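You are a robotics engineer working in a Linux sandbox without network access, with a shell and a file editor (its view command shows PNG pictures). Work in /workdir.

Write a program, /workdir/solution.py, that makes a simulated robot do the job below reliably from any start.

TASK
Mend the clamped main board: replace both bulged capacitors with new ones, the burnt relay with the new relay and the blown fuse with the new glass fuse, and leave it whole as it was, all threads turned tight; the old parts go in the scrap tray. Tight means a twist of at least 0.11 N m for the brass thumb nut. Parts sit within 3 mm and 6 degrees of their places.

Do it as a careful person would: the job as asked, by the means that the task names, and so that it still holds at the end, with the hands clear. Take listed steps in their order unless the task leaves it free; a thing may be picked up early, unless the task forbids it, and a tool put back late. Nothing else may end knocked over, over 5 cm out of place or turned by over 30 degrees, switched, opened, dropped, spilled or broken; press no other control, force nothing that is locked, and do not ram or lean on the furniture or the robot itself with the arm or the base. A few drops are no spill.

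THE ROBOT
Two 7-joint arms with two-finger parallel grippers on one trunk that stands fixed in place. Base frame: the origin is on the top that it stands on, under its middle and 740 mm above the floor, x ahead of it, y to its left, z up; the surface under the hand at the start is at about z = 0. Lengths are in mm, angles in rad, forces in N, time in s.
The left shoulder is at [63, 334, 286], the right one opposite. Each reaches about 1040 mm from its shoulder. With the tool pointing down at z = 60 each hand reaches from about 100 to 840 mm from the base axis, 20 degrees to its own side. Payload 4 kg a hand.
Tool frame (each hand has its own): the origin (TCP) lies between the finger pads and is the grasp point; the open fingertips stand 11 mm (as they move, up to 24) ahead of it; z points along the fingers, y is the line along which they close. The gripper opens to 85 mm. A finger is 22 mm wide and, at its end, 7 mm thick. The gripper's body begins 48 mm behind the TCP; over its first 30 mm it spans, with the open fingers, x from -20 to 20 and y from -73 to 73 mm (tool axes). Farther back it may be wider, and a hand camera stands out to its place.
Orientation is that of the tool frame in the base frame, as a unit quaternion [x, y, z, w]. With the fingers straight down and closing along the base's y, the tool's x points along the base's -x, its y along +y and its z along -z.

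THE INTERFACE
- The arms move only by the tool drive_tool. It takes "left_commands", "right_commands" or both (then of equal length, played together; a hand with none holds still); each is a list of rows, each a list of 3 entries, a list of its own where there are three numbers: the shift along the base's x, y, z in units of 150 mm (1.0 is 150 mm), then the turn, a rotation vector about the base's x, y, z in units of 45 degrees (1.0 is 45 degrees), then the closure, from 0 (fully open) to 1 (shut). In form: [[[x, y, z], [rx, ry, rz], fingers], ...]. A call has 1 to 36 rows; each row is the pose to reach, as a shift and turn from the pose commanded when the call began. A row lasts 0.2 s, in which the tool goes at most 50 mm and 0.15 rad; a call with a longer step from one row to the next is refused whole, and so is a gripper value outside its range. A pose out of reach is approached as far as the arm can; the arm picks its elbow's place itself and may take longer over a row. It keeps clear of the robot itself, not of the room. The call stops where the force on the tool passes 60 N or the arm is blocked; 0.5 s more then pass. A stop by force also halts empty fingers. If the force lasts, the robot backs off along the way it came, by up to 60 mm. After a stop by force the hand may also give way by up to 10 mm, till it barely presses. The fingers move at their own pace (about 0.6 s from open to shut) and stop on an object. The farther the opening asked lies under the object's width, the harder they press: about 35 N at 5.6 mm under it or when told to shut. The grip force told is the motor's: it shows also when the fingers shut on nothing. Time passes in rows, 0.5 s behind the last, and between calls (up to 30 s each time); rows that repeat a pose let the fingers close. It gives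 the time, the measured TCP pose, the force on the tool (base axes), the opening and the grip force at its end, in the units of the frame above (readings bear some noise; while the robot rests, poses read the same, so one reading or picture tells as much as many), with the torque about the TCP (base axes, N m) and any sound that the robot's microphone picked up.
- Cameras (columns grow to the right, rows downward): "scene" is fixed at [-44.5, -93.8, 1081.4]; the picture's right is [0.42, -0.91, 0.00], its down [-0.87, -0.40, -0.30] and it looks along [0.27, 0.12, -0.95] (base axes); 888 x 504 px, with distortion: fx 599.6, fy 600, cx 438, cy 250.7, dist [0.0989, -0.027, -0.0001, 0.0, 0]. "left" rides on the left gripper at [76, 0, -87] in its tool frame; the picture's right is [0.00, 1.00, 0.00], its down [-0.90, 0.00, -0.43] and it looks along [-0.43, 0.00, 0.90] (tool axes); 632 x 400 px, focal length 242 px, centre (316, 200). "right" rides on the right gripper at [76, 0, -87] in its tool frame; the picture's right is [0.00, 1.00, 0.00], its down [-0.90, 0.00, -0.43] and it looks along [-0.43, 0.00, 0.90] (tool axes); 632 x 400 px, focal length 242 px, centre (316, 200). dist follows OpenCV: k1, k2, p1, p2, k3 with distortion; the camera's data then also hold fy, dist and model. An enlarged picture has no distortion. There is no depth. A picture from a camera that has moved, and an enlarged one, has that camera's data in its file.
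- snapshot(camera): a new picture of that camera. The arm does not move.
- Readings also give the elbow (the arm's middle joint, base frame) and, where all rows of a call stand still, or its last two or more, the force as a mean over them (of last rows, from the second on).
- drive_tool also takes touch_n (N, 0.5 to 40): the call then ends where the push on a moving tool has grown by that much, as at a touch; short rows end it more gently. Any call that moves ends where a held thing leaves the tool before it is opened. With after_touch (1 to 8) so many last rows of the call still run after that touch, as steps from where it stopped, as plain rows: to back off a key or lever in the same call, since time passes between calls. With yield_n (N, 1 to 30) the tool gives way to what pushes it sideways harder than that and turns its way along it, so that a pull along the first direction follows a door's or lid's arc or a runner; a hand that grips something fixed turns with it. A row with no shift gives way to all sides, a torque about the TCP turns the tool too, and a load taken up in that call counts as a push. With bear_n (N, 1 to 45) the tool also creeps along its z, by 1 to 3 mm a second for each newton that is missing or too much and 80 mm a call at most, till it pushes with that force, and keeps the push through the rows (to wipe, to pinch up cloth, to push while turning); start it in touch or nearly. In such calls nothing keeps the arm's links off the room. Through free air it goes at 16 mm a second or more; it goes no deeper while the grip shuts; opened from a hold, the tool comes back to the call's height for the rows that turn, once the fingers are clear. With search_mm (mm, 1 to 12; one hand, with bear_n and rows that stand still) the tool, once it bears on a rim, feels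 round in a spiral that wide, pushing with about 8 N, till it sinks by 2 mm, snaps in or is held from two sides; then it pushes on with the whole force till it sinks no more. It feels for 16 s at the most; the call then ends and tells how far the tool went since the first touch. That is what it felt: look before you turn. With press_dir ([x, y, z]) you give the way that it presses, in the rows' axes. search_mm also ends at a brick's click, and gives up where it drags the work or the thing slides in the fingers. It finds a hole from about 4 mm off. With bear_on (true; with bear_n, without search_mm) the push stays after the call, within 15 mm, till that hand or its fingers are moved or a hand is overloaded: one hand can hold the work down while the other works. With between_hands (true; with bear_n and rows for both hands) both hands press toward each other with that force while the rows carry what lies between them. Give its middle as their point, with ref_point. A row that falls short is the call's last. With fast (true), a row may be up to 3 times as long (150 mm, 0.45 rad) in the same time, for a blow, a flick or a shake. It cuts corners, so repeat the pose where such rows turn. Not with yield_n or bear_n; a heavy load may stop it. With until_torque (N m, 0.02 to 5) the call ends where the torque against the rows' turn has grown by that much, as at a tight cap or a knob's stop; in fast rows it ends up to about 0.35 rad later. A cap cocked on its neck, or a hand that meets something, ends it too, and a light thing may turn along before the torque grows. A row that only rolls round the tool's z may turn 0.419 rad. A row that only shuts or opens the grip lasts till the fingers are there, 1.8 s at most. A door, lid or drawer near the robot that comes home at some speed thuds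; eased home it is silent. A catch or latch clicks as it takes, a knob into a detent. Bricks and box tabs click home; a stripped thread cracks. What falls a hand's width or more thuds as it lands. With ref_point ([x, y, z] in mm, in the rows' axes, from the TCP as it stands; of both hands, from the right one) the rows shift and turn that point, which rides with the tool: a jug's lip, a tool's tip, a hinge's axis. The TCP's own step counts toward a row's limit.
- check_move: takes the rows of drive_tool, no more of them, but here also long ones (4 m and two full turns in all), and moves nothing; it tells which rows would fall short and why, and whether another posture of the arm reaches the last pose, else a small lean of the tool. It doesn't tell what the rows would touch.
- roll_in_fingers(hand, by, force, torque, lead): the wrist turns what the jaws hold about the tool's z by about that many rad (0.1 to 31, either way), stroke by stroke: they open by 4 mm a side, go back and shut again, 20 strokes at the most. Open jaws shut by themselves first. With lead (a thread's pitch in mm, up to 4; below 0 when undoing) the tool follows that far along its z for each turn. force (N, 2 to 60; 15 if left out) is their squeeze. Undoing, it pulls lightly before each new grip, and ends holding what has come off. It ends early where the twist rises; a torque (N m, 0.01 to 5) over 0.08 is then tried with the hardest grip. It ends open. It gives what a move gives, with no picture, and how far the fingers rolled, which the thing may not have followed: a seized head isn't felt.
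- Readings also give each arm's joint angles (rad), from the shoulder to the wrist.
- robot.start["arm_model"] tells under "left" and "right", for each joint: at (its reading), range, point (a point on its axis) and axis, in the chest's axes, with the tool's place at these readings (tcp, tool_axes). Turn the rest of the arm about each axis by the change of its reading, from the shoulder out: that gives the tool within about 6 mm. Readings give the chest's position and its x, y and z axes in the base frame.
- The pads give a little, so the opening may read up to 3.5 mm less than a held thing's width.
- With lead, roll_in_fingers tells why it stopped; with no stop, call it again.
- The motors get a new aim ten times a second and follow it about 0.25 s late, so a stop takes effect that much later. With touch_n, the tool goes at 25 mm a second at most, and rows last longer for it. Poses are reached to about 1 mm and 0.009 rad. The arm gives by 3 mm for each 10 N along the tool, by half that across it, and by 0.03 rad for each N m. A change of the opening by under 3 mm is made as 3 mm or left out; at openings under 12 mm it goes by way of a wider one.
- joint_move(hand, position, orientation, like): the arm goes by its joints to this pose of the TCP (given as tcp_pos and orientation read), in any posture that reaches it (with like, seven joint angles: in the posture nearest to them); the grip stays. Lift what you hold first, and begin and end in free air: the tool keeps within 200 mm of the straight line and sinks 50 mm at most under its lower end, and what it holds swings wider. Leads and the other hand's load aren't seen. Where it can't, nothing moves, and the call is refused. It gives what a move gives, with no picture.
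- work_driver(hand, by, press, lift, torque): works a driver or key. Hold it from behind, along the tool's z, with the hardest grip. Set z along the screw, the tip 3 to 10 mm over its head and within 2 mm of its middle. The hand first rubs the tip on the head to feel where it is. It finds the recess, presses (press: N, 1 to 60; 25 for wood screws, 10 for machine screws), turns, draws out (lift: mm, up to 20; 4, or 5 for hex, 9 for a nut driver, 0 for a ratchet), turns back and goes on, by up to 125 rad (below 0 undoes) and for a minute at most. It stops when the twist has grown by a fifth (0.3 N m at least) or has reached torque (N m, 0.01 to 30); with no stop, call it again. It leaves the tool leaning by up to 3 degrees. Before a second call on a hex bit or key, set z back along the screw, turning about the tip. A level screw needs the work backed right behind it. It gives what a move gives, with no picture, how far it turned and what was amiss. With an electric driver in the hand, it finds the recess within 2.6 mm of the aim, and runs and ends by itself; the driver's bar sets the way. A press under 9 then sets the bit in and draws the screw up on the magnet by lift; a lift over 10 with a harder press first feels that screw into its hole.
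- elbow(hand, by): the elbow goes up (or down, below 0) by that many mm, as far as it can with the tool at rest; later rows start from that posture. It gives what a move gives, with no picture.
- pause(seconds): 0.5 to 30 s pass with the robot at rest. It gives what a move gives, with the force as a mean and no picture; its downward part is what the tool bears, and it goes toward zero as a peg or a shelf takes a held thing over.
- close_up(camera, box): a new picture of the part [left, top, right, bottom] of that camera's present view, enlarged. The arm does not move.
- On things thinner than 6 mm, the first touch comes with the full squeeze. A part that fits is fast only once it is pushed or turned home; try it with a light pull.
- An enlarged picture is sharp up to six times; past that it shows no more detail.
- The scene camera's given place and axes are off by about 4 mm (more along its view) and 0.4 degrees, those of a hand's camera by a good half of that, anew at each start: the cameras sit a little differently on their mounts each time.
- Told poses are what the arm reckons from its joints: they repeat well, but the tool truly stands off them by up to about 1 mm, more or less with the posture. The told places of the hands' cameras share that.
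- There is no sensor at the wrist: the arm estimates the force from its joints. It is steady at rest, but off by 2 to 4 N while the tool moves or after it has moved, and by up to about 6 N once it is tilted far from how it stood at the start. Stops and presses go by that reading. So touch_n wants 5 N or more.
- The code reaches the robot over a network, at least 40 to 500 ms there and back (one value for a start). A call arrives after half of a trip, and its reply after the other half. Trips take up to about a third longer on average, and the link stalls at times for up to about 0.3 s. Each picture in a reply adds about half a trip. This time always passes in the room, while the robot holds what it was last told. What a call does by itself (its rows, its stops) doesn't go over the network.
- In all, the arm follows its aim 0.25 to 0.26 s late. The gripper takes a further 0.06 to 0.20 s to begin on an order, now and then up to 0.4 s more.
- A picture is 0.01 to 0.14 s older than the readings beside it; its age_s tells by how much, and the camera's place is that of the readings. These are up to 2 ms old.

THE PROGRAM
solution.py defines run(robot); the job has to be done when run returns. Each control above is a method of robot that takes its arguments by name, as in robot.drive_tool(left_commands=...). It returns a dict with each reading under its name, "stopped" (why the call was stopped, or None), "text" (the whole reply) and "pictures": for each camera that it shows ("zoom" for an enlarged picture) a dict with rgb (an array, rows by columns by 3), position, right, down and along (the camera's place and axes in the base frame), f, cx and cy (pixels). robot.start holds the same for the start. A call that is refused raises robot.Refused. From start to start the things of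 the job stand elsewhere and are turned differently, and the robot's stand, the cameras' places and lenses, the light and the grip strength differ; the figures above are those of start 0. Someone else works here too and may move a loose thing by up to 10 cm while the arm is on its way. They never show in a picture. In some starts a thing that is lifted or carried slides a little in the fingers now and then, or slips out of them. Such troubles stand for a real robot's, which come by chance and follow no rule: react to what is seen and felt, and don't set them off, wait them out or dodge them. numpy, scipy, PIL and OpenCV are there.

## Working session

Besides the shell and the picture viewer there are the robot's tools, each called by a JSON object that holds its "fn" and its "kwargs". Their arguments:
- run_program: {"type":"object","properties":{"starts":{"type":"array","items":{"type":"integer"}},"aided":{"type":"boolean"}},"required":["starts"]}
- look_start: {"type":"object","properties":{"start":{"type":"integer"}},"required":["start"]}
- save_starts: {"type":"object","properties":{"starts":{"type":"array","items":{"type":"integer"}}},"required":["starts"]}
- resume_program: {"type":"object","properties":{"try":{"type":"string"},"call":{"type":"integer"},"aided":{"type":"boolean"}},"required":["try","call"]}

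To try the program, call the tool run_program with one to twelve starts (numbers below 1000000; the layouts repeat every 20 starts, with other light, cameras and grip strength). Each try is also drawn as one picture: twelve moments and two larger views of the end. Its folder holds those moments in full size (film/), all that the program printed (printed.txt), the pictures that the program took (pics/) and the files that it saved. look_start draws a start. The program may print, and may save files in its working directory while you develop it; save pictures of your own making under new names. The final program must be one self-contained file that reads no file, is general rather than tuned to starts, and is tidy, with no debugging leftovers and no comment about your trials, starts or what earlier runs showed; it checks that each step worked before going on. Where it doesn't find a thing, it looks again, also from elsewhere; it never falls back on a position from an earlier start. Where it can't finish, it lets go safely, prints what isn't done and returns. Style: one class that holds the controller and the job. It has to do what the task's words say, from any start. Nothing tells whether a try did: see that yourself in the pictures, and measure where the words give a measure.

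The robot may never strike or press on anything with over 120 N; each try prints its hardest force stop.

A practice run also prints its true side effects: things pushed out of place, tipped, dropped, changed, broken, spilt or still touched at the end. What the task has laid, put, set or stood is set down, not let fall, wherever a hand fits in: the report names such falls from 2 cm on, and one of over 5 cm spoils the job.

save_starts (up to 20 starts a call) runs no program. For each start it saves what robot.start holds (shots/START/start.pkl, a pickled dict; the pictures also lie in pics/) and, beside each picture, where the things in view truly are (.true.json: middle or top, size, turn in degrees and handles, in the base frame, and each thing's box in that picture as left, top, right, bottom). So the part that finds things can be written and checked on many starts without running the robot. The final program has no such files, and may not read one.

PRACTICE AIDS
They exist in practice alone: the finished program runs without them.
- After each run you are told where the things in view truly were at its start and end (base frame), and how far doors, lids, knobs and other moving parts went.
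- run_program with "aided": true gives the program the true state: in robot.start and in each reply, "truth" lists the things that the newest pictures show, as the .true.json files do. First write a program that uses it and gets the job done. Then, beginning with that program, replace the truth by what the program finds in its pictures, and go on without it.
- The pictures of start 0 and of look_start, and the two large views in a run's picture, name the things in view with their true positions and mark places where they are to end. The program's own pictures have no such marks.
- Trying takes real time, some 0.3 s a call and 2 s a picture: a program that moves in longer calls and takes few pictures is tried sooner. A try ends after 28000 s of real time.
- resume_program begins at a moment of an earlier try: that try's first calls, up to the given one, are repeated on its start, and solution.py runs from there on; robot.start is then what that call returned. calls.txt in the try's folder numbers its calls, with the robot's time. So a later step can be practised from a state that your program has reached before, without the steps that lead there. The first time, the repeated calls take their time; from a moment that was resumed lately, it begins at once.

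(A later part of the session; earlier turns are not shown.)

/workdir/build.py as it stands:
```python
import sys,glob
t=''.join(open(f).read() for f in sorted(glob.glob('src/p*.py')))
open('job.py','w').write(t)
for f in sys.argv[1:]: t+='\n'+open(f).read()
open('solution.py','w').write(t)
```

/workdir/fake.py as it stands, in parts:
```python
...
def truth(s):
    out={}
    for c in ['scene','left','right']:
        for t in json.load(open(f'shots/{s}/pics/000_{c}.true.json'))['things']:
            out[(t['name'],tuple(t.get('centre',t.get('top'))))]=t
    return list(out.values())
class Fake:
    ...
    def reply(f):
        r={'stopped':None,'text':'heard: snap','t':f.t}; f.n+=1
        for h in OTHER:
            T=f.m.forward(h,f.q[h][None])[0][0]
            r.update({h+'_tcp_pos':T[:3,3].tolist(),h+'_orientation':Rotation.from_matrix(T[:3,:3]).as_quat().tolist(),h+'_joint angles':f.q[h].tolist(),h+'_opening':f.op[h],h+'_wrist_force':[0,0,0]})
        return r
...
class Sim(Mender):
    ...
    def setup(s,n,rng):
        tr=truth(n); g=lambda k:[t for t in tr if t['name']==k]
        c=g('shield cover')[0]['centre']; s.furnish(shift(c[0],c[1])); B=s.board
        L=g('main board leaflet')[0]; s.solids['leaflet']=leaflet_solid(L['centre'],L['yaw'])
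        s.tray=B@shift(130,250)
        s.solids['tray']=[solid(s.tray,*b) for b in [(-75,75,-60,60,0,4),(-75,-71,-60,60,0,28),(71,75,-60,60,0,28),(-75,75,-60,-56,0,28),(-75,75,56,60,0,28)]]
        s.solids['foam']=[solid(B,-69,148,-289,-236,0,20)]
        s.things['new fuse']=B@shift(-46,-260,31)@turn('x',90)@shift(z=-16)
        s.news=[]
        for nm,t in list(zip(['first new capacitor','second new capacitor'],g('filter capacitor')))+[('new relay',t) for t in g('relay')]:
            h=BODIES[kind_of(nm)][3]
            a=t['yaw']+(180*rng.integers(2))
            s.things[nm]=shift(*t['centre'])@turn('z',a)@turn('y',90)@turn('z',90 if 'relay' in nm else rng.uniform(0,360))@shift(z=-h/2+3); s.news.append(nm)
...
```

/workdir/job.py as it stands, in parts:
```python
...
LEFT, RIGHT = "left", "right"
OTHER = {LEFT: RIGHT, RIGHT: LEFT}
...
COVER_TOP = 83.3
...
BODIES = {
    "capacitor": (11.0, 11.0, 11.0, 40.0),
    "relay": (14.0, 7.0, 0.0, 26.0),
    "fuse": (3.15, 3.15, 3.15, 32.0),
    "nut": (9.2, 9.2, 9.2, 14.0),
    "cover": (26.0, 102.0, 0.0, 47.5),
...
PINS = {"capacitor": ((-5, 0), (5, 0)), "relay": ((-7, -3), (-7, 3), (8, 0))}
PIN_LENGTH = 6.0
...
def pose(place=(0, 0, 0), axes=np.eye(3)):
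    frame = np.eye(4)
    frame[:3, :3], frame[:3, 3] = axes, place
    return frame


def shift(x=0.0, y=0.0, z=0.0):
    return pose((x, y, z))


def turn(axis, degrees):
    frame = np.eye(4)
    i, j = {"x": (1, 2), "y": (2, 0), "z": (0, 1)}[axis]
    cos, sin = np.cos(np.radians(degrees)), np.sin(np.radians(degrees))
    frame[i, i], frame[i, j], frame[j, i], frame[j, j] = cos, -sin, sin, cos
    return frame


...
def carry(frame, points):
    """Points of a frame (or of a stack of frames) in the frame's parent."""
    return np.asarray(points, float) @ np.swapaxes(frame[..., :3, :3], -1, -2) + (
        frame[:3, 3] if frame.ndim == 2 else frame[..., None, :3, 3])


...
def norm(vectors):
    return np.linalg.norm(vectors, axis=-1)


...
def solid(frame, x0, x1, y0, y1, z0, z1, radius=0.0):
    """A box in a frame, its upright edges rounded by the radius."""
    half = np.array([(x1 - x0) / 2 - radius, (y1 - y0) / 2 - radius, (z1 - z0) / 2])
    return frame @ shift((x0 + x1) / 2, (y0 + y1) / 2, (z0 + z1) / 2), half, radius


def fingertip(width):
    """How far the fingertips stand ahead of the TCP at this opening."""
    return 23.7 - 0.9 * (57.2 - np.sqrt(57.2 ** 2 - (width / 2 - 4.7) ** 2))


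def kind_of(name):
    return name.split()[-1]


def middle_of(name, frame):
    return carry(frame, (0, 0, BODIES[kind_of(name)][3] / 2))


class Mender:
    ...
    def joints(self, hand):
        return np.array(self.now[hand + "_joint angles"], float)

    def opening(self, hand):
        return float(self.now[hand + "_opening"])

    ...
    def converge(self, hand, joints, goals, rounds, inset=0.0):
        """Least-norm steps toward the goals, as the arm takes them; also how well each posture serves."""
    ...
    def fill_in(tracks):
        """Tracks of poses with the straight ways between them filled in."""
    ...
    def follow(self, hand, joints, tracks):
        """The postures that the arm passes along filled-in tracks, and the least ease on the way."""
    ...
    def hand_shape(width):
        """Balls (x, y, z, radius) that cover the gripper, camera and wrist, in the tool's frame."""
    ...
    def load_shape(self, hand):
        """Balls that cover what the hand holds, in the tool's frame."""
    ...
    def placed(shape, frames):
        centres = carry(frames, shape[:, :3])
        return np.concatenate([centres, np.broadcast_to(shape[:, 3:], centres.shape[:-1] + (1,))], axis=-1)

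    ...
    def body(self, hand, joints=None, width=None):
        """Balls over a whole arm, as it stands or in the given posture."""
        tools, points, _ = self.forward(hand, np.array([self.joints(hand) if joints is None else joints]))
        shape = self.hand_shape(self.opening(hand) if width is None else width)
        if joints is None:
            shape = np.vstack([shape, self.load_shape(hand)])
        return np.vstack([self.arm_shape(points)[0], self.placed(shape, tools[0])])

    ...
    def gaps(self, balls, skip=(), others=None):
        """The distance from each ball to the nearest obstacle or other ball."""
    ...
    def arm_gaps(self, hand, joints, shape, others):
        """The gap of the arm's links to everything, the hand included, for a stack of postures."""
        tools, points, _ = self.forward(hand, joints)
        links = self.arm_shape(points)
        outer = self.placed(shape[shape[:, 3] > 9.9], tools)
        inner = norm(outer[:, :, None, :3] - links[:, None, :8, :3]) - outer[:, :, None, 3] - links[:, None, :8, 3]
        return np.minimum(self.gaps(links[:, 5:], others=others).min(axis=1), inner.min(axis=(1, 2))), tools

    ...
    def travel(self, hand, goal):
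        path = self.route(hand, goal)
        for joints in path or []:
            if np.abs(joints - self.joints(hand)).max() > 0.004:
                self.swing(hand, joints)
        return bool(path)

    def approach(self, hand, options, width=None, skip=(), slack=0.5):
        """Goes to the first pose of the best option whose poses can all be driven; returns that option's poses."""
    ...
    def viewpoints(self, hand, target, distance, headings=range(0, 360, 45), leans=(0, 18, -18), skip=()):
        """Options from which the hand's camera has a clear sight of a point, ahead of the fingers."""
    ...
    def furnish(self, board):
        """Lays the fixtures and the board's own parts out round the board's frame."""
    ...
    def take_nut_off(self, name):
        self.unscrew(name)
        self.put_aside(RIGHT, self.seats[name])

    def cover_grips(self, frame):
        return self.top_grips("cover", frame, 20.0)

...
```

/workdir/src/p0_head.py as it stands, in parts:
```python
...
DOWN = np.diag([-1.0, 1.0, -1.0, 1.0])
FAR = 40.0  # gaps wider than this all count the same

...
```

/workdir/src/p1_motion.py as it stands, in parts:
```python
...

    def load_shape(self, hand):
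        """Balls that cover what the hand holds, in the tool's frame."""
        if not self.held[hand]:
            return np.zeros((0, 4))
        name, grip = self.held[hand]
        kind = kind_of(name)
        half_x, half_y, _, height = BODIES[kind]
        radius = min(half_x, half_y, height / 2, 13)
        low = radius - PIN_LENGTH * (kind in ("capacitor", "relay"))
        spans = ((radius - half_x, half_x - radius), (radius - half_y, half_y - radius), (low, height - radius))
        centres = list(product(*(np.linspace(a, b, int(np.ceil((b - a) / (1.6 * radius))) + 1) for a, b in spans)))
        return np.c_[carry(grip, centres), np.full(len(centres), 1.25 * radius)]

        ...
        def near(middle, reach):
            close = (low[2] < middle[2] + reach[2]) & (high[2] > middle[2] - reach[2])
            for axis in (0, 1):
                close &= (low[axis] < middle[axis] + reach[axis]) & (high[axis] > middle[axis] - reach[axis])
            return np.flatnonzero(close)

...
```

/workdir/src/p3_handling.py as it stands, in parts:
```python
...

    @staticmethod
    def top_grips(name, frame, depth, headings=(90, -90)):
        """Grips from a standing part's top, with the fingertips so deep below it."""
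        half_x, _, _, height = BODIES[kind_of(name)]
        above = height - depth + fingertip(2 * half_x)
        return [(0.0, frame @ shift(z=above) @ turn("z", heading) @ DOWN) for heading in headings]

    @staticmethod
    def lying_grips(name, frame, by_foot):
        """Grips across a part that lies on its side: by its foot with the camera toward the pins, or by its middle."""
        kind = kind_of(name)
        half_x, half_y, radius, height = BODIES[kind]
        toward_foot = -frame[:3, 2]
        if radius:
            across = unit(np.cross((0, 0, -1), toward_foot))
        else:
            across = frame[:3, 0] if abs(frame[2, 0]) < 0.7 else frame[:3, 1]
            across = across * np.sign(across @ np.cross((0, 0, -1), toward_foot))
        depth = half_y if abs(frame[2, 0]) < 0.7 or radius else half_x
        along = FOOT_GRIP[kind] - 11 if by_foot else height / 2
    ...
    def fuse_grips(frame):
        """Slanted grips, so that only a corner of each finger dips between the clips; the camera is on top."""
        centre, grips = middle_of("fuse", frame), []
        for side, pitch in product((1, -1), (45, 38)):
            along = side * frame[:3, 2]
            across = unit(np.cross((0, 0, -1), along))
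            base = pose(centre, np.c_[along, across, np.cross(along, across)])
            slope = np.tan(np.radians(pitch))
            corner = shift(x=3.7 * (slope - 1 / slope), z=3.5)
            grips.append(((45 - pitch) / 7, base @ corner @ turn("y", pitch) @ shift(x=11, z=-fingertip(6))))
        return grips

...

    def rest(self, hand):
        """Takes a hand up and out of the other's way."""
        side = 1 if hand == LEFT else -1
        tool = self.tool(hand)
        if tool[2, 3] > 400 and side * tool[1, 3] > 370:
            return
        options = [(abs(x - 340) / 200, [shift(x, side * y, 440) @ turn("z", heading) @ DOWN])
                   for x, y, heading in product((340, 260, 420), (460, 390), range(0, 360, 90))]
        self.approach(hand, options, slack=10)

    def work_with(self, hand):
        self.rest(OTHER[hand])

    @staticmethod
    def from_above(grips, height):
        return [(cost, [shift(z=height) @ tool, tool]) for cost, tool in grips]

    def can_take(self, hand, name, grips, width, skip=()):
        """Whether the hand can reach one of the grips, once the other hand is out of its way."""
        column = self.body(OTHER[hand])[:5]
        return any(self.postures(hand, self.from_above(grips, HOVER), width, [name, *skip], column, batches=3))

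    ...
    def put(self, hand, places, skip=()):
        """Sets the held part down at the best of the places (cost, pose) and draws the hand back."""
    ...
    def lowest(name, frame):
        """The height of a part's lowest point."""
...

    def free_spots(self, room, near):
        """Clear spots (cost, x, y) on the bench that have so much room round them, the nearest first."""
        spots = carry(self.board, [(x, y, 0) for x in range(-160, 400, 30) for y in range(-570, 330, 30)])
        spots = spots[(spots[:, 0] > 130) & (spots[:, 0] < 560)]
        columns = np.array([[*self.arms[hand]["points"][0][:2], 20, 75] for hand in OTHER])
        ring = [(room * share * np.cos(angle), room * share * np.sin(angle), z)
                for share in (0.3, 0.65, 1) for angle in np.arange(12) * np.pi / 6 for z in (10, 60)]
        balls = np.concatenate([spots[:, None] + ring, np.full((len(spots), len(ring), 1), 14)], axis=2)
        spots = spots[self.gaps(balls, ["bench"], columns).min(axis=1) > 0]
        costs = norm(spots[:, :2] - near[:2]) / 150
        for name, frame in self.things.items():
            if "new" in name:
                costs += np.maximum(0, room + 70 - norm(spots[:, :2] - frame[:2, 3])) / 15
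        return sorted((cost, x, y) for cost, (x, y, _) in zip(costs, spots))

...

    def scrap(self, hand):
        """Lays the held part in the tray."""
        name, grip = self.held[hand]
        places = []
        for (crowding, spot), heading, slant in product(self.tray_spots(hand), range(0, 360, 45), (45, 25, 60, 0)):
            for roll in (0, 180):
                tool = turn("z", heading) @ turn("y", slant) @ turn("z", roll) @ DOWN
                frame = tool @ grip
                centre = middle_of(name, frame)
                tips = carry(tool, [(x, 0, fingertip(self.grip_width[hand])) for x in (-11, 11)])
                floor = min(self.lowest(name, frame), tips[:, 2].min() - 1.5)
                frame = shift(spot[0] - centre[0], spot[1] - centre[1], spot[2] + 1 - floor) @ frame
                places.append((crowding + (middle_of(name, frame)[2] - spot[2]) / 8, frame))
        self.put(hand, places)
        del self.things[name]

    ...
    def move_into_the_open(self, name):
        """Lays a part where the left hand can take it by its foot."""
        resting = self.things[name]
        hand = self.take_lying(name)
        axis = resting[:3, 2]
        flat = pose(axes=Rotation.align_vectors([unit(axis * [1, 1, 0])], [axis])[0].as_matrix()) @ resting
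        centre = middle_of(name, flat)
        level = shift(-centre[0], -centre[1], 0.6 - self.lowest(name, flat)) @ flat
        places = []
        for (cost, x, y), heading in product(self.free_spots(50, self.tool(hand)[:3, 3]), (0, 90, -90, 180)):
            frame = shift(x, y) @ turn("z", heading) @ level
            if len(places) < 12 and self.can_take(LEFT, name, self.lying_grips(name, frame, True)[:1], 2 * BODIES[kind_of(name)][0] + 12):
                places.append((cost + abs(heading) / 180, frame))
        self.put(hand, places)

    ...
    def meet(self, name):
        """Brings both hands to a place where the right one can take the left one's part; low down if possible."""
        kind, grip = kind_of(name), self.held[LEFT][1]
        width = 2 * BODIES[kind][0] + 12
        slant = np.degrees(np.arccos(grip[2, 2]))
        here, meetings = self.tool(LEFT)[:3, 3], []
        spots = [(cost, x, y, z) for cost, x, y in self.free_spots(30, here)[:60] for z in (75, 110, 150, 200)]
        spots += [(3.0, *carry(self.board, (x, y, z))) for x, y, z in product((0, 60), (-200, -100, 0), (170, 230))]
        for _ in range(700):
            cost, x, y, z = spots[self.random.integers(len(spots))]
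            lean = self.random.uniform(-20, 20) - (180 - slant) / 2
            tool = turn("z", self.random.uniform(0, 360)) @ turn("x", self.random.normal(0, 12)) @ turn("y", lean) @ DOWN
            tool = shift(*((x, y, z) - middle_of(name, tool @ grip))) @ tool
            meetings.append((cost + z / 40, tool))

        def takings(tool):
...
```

View /workdir/v/a.png

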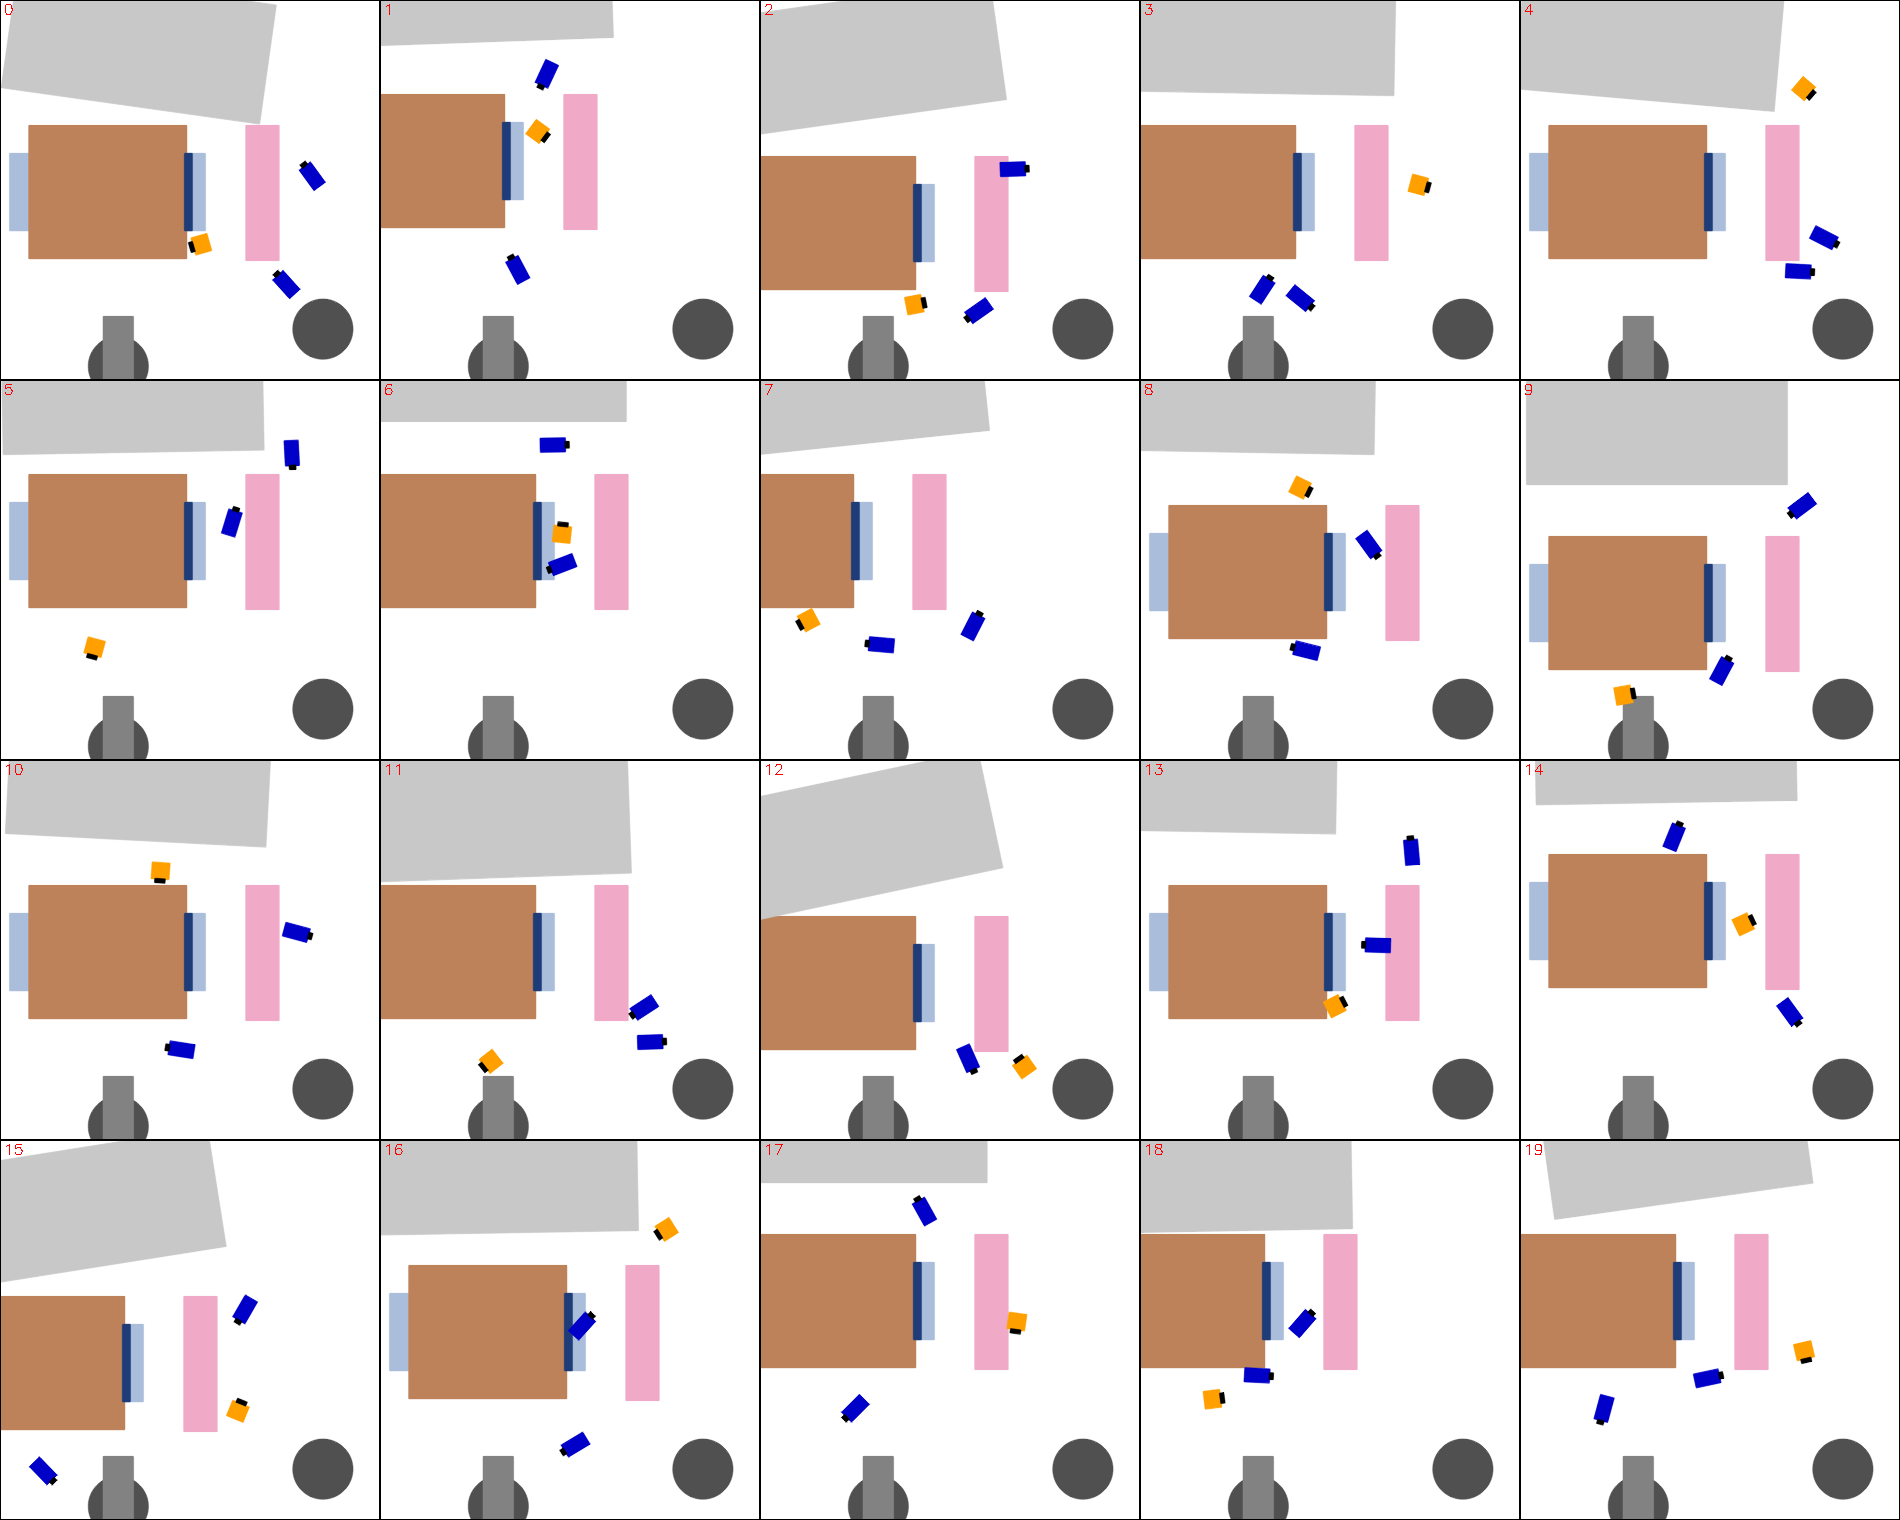

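```bash
cd /workdir && cat > dbg.py <<'E'
from fake import *
def mk(n,seed=0):
    f=Fake(n); m=Sim(f); f.m=m; m.now.update(f.reply()); m.setup(n,np.random.default_rng(seed+n*100)); return f,m
def who(m,balls,skip=(),others=None):
    out={}
    S,T=m.solids,m.things
    for k in list(S)+list(T):
        if k in skip: continue
        g=m.gaps(balls,[x for x in list(S)+list(T) if x!=k])
        if g.min()<3: out[k]=(round(float(g.min()),1),int(np.unravel_index(g.argmin(),g.shape)[-1]))
    if others is not None:
        g=m.gaps(balls,list(S)+list(T),others)
        if g.min()<3: out['other']=(round(float(g.min()),1),int(np.unravel_index(g.argmin(),g.shape)[-1]))
    return out
def explain(m,hand,options,width,skip=()):
    sh=m.hand_shape(width); others=m.body(OTHER[hand])
    for c,poses in options:
        tr=m.fill_in(np.array([poses])); w=who(m,m.placed(sh,tr),skip,others)
        lo,hi=m.arms[hand]['range'].T; seeds=m.random.uniform(lo,hi,(100,7)); q,e=m.converge(hand,seeds,np.repeat(tr[:,0],100,0),40,.08); q=q[e>.08]; s=f'ik {len(q)}'
        if len(q):
            ps,e=m.follow(hand,q,np.repeat(tr,len(q),0)); g=m.arm_gaps(hand,ps.reshape(-1,7),sh,others)[0].reshape(len(q),-1).min(1); s+=f' ease ok {(e>.08).sum()} max {e.max():.2f} gap {g[e>.08].max() if (e>.08).any() else g.max():.0f}'
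        print(round(c,1),np.round(poses[-1][:3,3]),np.round(poses[-1][:3,2],2),w,s)
E
cat > t1.py <<'E'
from dbg import *
f,m=mk(9); m.work_with(RIGHT); print(m.tool(LEFT)[:3,3],m.joints(LEFT).round(2))
tool=m.top_grips('left nut',m.things['left nut'],12,[0])[0][1]
explain(m,RIGHT,[(0,[shift(z=55)@tool@turn('z',a),tool@turn('z',a)]) for a in (0,90,180)],30,['left nut','studs','cover'])
print(who(m,m.body(RIGHT),(),m.body(LEFT)))
E
python3 t1.py
```

```text
[340. 460. 440.] [ 0.84  0.47  2.05  1.47 -0.44  1.88 -2.03]
0 [190. 119. 109.] [ 0.  0. -1.] {'other': (-0.5, 64)} ik 55 ease ok 55 max 0.47 gap 40
0 [190. 119. 109.] [ 0.  0. -1.] {'other': (-0.5, 64)} ik 67 ease ok 67 max 0.47 gap 40
0 [190. 119. 109.] [ 0.  0. -1.] {'other': (-0.5, 64)} ik 63 ease ok 63 max 0.47 gap 40
{'bench': (-33.0, 0)}
```

```bash
cd /workdir && python3 - <<'E'
t=open('/workdir/src/p3_handling.py').read()
a=t.index("    def rest(self, hand):"); b=t.index("    def work_with")
t=t[:a]+'''    def rest(self, hand):
        """Takes an arm up and outward, out of the other's way."""
        shape = np.vstack([self.hand_shape(self.opening(hand)), self.load_shape(hand)])
        others = self.body(OTHER[hand])
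        for outward in (0.45, 0.25, 0.1, -0.05, -0.2):
            joints = np.array([[-outward, 0.1, 0, 1.2, 0, 1.84, np.clip(self.joints(hand)[6], -2, 2)]])
            gap, tools = self.arm_gaps(hand, joints, shape, others)
            if min(gap[0], self.gaps(self.placed(shape, tools), others=others).min()) > 20:
                if self.travel(hand, joints[0]):
                    return
        raise RuntimeError(f"the {hand} arm has no free way up")

'''+t[b:]
open('/workdir/src/p3_handling.py','w').write(t)
E
cat > dev.py <<'E'

import json, pickle, time, base64, zlib, traceback
class Dev(Mender):
    tag='x'
    def __init__(s,robot):
        s.calls=0; s.npic=0; s.t0=time.time(); s.logf=open('log.txt','w'); super().__init__(robot)
    def log(s,*a):
        with np.printoptions(precision=2,suppress=True,linewidth=200):
            print(f"[{s.calls} t={s.now['t']:.0f} r={time.time()-s.t0:.0f}]",*a,file=s.logf,flush=True)
    def call(s,control,**k):
        s.calls+=1; r=super().call(control,**k)
        ex=[l for l in r['text'].split('\n') if l and not l.startswith(('t:','left','right','chest'))]
        if control not in('snapshot','close_up'):
            h=k.get('hand') or ('left' if 'left_commands' in k else 'right')
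            n=len(k.get(h+'_commands',[]))
            s.log('  ',control[:5],h[0],n,np.array(r[h+'_tcp_pos']),'F',np.array(r[h+'_wrist_force']),'Tz',r[h+'_wrist_torque'][2],'op',r[h+'_opening'],'q',np.array(r[h+'_joint angles']),('STOP '+r['stopped']) if r['stopped'] else '',*ex)
        return r
    def keep(s,view,tag=None):
        if view is None: return None
        s.npic+=1; n=f'v{s.npic:03d}_{tag or s.tag}'.replace(' ','_')
        cv2.imwrite(n+'.png',view['rgb'][...,::-1])
        d={k:v for k,v in view.items() if k in('camera','told','dist','pose','focal','centre')}
        d.update(tool={h:s.tool(h) for h in OTHER},opening={h:s.opening(h) for h in OTHER},joints={h:s.joints(h) for h in OTHER},held=dict(s.held),things=dict(s.things),board=s.board)
        pickle.dump(d,open(n+'.pkl','wb')); s.log('pic',n); return view
    def look(s,c): return s.keep(super().look(c))
    def enlarge(s,*a,**k): return s.keep(super().enlarge(*a,**k))
    def truth(s,name): return [t for t in s.now.get('truth',[]) if t['name']==name]
def leaflet_solid(c,yaw):
    F=shift(c[0],c[1])@turn('z',yaw+90)@shift(x=-96.5)
    return [solid(F@turn('y',27),0,8,-210,210,0,298),solid(F,60,193,-210,210,0,110)]
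def box(frame,hx,hy,z0,z1): return carry(frame,list(product((-hx,hx),(-hy,hy),(z0,z1))))
E
python3 - <<'E'
import sys; sys.path.insert(0,'/workdir')
import os; os.chdir('/workdir')
os.system('python3 build.py')
from fake import *
D={}
for n in range(20):
    tr=truth(n); g=lambda k:[t for t in tr if t['name']==k]
    c=g('shield cover')[0]['centre'][:2]; L=g('main board leaflet')[0]
    D[n]=dict(c=c,leaf=(L['centre'][:2],L['yaw']),parts=[(t['name'].split()[-1],t['centre'],t['yaw']) for t in g('filter capacitor')+g('relay')])
open('layouts.py','w').write('LAYOUTS='+repr(D)+'\n'); print(D[12])
E
cat > d1.py <<'E'
class D1(Dev):
    def glance(s,h,n): s.tag='glance '+n; s.enlarge(h,box(s.things[n],*BODIES[kind_of(n)][:2],0,BODIES[kind_of(n)][3]),1.5); return True
    def measure_hold(s,h):
        n,g=s.held[h]; s.tag='hold '+n; s.enlarge(h,box(s.tool(h)@g,*BODIES[kind_of(n)][:2],0,BODIES[kind_of(n)][3]),1.3)
    def go(s):
        c=s.truth('shield cover')[0]['centre'][:2]; L=s.truth('main board leaflet'); 
        lay=min([v for v in LAYOUTS.values() if v['c']==c],key=lambda v:norm(np.array(v['leaf'][0])-L[0]['centre'][:2]))
        s.furnish(shift(*c)); B=s.board; s.solids['leaflet']=leaflet_solid(*lay['leaf']); s.solids['tray']=[solid(B@shift(130,250),-75,75,-60,60,0,28)]; s.solids['foam']=[solid(B,-69,148,-289,-236,0,36)]
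        s.solids['parts']=[solid(shift(*p[1][:2]),-25,25,-25,25,0,24,25) for p in lay['parts']]
        def tr(f):
            try: f()
            except RuntimeError as e: s.log('FAIL',e); print('FAIL',s.tag,e)
        def calib(h):
            s.work_with(h); s.tag='cal '+h
            for hs in ((0,20,-20),(90,70,110),(-90,-70,-110)):
                s.approach(h,s.viewpoints(h,carry(B,(0,0,COVER_TOP)),200,hs,(0,10,-10))); s.enlarge(h,box(B,26,102,83,97),1.05)
        tr(lambda:calib(LEFT)); tr(lambda:calib(RIGHT))
        s.tag='survey'
        for t in ((-60,-120),(100,-250),(150,100)):
            def f():
                s.approach(RIGHT,s.viewpoints(RIGHT,carry(B,(*t,0)),420,(0,45,-45))); s.look(RIGHT)
                if t==(100,-250): s.tag='foam'; s.enlarge(RIGHT,box(B@shift(40,-262),110,30,0,30)); s.tag='survey'
            tr(f)
        s.tag='scene'; s.look('scene')
        for k,p,y in lay['parts']:
            def f():
                s.tag='part '+k; s.approach(RIGHT,s.viewpoints(RIGHT,np.array(p,float),240,skip=['parts'])); s.enlarge(RIGHT,box(shift(*p),35,35,0,0))
            tr(f)
        if FULL:
            del s.solids['parts']
            for i,(k,p,y) in enumerate(lay['parts']): s.things[f'{i} new {k}']=shift(*p)@turn('z',y)@turn('y',-90)@shift(z=-18)
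            s.tag='nut'; tr(lambda:s.take_nut_off('left nut')); tr(lambda:s.take_nut_off('right nut')); tr(s.take_cover_off)
            def f():
                s.tag='open'; s.approach(RIGHT,s.viewpoints(RIGHT,carry(B,(0,0,60)),200,(0,20,-20))); s.enlarge(RIGHT,box(B@shift(-20,0),40,75,35,75))
            tr(f)
def run(robot):
    s=D1(robot)
    try: s.go()
    except Exception: traceback.print_exc()
    print('calls',s.calls,'t',s.now['t'],'real',round(time.time()-s.t0))
E
echo "FULL=True" > flag.py; python3 build.py dev.py layouts.py flag.py d1.py; python3 -c "import solution"; (python3 fake.py 2 9 > o1.txt 2>&1 & python3 fake.py 7 15 > o2.txt 2>&1; wait); cat o1.txt o2.txt
```

```text
{'c': [190.0, 80.0], 'leaf': ([468.0, 25.0], -78.0), 'parts': [('capacitor', [107.0, -146.0, 11.0], -156.0), ('relay', [98.0, -234.0, 7.0], 35.0)]}
2 T=404 calls=184 n1:100/4 n2:87/3 cv:37/2 out:23/1 in:FAIL(the right hand has no free way) out:27/1 in:78/4 out:20/1 in:FAIL(no hand can get at the new relay) r fo:FAIL(the right hand has no free way) r fi:FAIL(the right hand has no free way)
9 T=150 calls=66 n1:88/3 n2:FAIL(the left arm has no free way up) cv:FAIL(the left arm has no free way up) out:FAIL(the left arm has no free way up) in:FAIL(no hand can get at the first new capacitor) out:FAIL(the left arm has no free way up) in:FAIL(the right hand has no free way) out:FAIL(the right hand has no free way) in:FAIL(no hand can get at the new relay) r fo:FAIL(the right hand has no free way) r fi:FAIL(the right hand has no free way)
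7 T=90 calls=32 n1:90/3 n2:FAIL(the left arm has no free way up) cv:FAIL(the left arm has no free way up) out:FAIL(the left arm has no free way up) in:FAIL(the right arm has no free way up) out:FAIL(the left arm has no free way up) in:FAIL(the right arm has no free way up) out:FAIL(the left arm has no free way up) in:FAIL(no hand can get at the new relay) r fo:FAIL(the left arm has no free way up) r fi:FAIL(the left arm has no free way up)
15 T=498 calls=241 n1:98/3 n2:94/3 cv:FAIL(the right hand has no free way) out:18/0 in:FAIL(the hands find no place to pass the first new capacitor) out:27/1 in:62/5 out:19/0 in:60/4 l fo:39/1 l fi:40/2
```

```bash
cd /workdir && python3 - <<'E'
t=open('/workdir/src/p3_handling.py').read()
t=t.replace('''        """Takes an arm up and outward, out of the other's way."""
''','''        """Takes an arm up and outward, out of the other's way."""
        if np.abs(self.joints(hand)[1:6] - RESTING).max() < 0.1:
            return
''').replace("[[-outward, 0.1, 0, 1.2, 0, 1.84, np.clip","[[-outward, *RESTING, np.clip")
open('/workdir/src/p3_handling.py','w').write(t)
t=open('/workdir/src/p0_head.py').read()
t=t.replace('''FAR = 40.0''','''RESTING = (0.1, 0.0, 1.2, 0.0, 1.84)  # joints 2 to 6 of an arm that waits
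FAR = 40.0''')
open('/workdir/src/p0_head.py','w').write(t)
t=open('/workdir/fake.py').read()
t=t.replace("""    return list(out.values())""","""    if s==12:
        for t in truth(32): out[(t['name'],tuple(t.get('centre',t.get('top'))))]=t
    return list(out.values())""")
t=t.replace("a=t['yaw']+(180*rng.integers(2))","a=t['yaw']+180")
open('/workdir/fake.py','w').write(t)
E
python3 build.py; cat > t1.py <<'E'
from dbg import *
f,m=mk(2); 
for k in ('cover','left nut','right nut'): del m.things[k]
for h in (LEFT,RIGHT):
    m.work_with(h); explain(m,h,m.from_above(m.fuse_grips(m.things['fuse']),55),15,['fuse','clips'])
f,m=mk(15); m.take_nut_off('left nut'); m.take_nut_off('right nut')
explain(m,RIGHT,m.from_above(m.cover_grips(m.things['cover']),55),64,['cover'])
print(m.things['left nut'][:3,3],m.things['right nut'][:3,3],np.round(m.free_spots(115,np.array([190,130,0]))[:8]))
print([t for t in truth(12) if 'capac' in t['name']])
E
python3 t1.py
```

```text
0.0 [141.  89.  67.] [ 0.   -0.71 -0.71] {} ik 0
1.0 [141.  88.  68.] [ 0.   -0.62 -0.79] {} ik 0
0.0 [141.  71.  67.] [ 0.    0.71 -0.71] {'trunk': (-7.2, 54)} ik 38 ease ok 38 max 0.52 gap 40
1.0 [141.  72.  68.] [ 0.    0.62 -0.79] {'trunk': (-0.1, 54)} ik 47 ease ok 47 max 0.53 gap 40
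0.0 [141.  89.  67.] [ 0.   -0.71 -0.71] {'other': (-64.3, 64)} ik 29 ease ok 29 max 0.34 gap -16
1.0 [141.  88.  68.] [ 0.   -0.62 -0.79] {'other': (-50.4, 64)} ik 35 ease ok 35 max 0.38 gap 13
0.0 [141.  71.  67.] [ 0.    0.71 -0.71] {'trunk': (-7.2, 54)} ik 0
1.0 [141.  72.  68.] [ 0.    0.62 -0.79] {'trunk': (-0.1, 54)} ik 0
0.0 [190. 130.  83.] [ 0.  0. -1.] {} ik 62 ease ok 62 max 0.46 gap 40
0.0 [190. 130.  83.] [ 0.  0. -1.] {} ik 53 ease ok 53 max 0.44 gap 40
[ 390.  -290.     0.6] [ 480.  -230.     0.6] []
[{'name': 'filter capacitor', 'centre': [107.0, -146.0, 11.0], 'size': [22.0, 22.0, 46.0], 'yaw': -156.0, 'tilt': 90, 'foot_top_z': [0.0, 22.0]}]
```

```bash
cd /workdir && python3 - <<'E'
t=open('/workdir/src/p1_motion.py').read()
a=t.index("    def load_shape(self, hand):"); b=t.index("    @staticmethod\n    def placed")
t=t[:a]+'''    @staticmethod
    def part_shape(name):
        """Balls that cover a part, in its own frame."""
        half_x, half_y, _, height = BODIES[kind_of(name)]
        radius = min(half_x, half_y, height / 2, 13)
        low = radius - PIN_LENGTH * (kind_of(name) in PINS)
        spans = ((radius - half_x, half_x - radius), (radius - half_y, half_y - radius), (low, height - radius))
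        counts = [int(np.ceil((b - a) / (1.6 * radius))) + 1 for a, b in spans]
        centres = list(product(*(np.linspace(*span, count) for span, count in zip(spans, counts))))
        return np.c_[centres, np.full(len(centres), 1.25 * radius)]

    def load_shape(self, hand):
        """Balls that cover what the hand holds, in the tool's frame."""
        if not self.held[hand]:
            return np.zeros((0, 4))
        name, grip = self.held[hand]
        return self.placed(self.part_shape(name), grip)

'''+t[b:]
open('/workdir/src/p1_motion.py','w').write(t)
t=open('/workdir/src/p3_handling.py').read()
a=t.index("    def free_spots("); b=t.index("    def scrap(")
t=t[:a]+'''    def clear_places(self, name, resting, near, headings):
        """Places (cost, pose) on the open bench for a part that rests as in the given pose, the best first."""
        centre = middle_of(name, resting)
        level = shift(-centre[0], -centre[1], 0.6 - self.lowest(name, resting)) @ resting
        spots = carry(self.board, [(x, y, 0) for x in range(-160, 400, 30) for y in range(-570, 330, 30)])
        ways = list(product(spots[(spots[:, 0] > 130) & (spots[:, 0] < 600)], headings))
        frames = np.array([shift(*spot) @ turn("z", heading) @ level for spot, heading in ways])
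        balls = self.placed(self.part_shape(name), frames)
        columns = np.vstack([self.body(hand)[:2] for hand in OTHER])
        room = self.gaps(balls + [0, 0, 0, 20], ["bench", name], columns).min(axis=1)
        costs = np.array([norm(spot[:2] - near[:2]) / 150 + abs(heading) / 180 for spot, heading in ways])
        costs += np.maximum(0, 35 - room) / 20
        for other, frame in self.things.items():
            if other != name and frame[2, 3] < 30:
                costs += np.maximum(0, 110 - norm(balls[:, :, :2] - frame[:2, 3]).min(axis=1)) / 25
        return [(costs[i], frames[i]) for i in np.argsort(costs) if room[i] > 3]

    def put_aside(self, hand, resting):
        """Sets the held part on a clear spot of the bench, any way round, resting as in the given pose."""
        name = self.held[hand][0]
        self.put(hand, self.clear_places(name, resting, self.tool(hand)[:3, 3], (0, 45, -45, 90, -90, 180))[:200])

'''+t[b:]
a=t.index("        centre = middle_of(name, flat)"); b=t.index("        self.put(hand, places)",a)
t=t[:a]+'''        width, places = 2 * BODIES[kind_of(name)][0] + 12, []
        for cost, frame in self.clear_places(name, flat, self.tool(hand)[:3, 3], (0, 60, -60, 120, -120, 180)):
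            if len(places) < 15 and self.can_take(LEFT, name, self.lying_grips(name, frame, True)[:1], width):
                places.append((cost, frame))
'''+t[b:]
t=t.replace('''        spots = [(cost, x, y, z) for cost, x, y in self.free_spots(30, here)[:60] for z in (75, 110, 150, 200)]
''','''        spots = [(cost, *frame[:2, 3], z) for cost, frame in self.clear_places(name, np.eye(4), here, [0])[:60]
                 for z in (75, 110, 150, 200)]
''')
t=t.replace('''        for side, pitch in product((1, -1), (45, 38)):''','''        for side, pitch, roll in product((1, -1), (45, 38), (0, 7, -7, 14, -14)):''')
t=t.replace('''            base = pose(centre, np.c_[along, across, np.cross(along, across)])
            slope''','''            base = pose(centre, np.c_[along, across, np.cross(along, across)]) @ turn("x", roll)
            slope''')
t=t.replace('''            grips.append(((45 - pitch) / 7, base @ corner @ turn("y", pitch) @ shift(x=11, z=-fingertip(6))))''','''            tool = base @ corner @ turn("y", pitch) @ shift(x=11, z=-fingertip(6))
            grips.append(((45 - pitch + abs(roll)) / 7, tool))''')
open('/workdir/src/p3_handling.py','w').write(t)
E
python3 build.py; python3 - <<'E'
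import sys; sys.path.insert(0,'/workdir')
exec(open('/workdir/layouts.py').read())
LAYOUTS[12]['parts'].append(('capacitor',[65,-68,11],0))
open('/workdir/layouts.py','w').write('LAYOUTS='+repr(LAYOUTS)+'\n')
print([(k,len(v['parts'])) for k,v in LAYOUTS.items() if len(v['parts'])!=3])
E
(python3 fake.py 2 9 > o1.txt 2>&1 & python3 fake.py 7 15 > o2.txt 2>&1; wait); cat o1.txt o2.txt;  python3 build.py dev.py layouts.py flag.py d1.py
```

```text
[]
2 T=407 calls=198 n1:85/3 n2:83/3 cv:37/1 out:26/1 in:57/4 out:18/1 in:61/4 out:19/1 in:FAIL(no hand can get at the new relay) r fo:FAIL(the right hand has no free way) r fi:FAIL(the right hand has no free way)
9 T=378 calls=170 n1:88/3 n2:93/3 cv:34/2 out:28/1 in:FAIL(no hand can get at the first new capacitor) out:25/1 in:72/7 out:18/1 in:FAIL(no hand can get at the new relay) r fo:FAIL(the right hand has no free way) r fi:FAIL(the right hand has no free way)
7 T=293 calls=131 n1:90/4 n2:97/4 cv:28/2 out:27/1 in:FAIL(the right arm has no free way up) out:25/1 in:FAIL(the right arm has no free way up) out:26/1 in:FAIL(no hand can get at the new relay) l fo:FAIL(the right arm has no free way up) l fi:FAIL(the right arm has no free way up)
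15 T=508 calls=247 n1:92/3 n2:83/3 cv:35/1 out:21/1 in:FAIL(the right hand has no free way) out:21/0 in:71/3 out:24/0 in:71/2 l fo:40/2 l fi:36/2
```

```bash
cd /workdir && sed -i 's/others=others).min()) > 20:/others=others).min()) > 4:/' src/p3_handling.py && python3 build.py && python3 fake.py 7 18;  python3 build.py dev.py layouts.py flag.py d1.py
```

```text
7 T=460 calls=206 n1:90/4 n2:97/4 cv:28/2 out:27/1 in:64/12 out:22/0 in:FAIL(the hands find no place to pass the second new capacitor) out:33/1 in:FAIL(no hand can get at the new relay) l fo:36/1 l fi:36/1
18 T=444 calls=209 n1:87/3 n2:81/3 cv:36/2 out:27/1 in:FAIL(the right hand has no free way) out:27/1 in:FAIL(no hand can get at the second new capacitor) out:31/1 in:FAIL(the right hand has no free way) l fo:40/13 l fi:42/1
```

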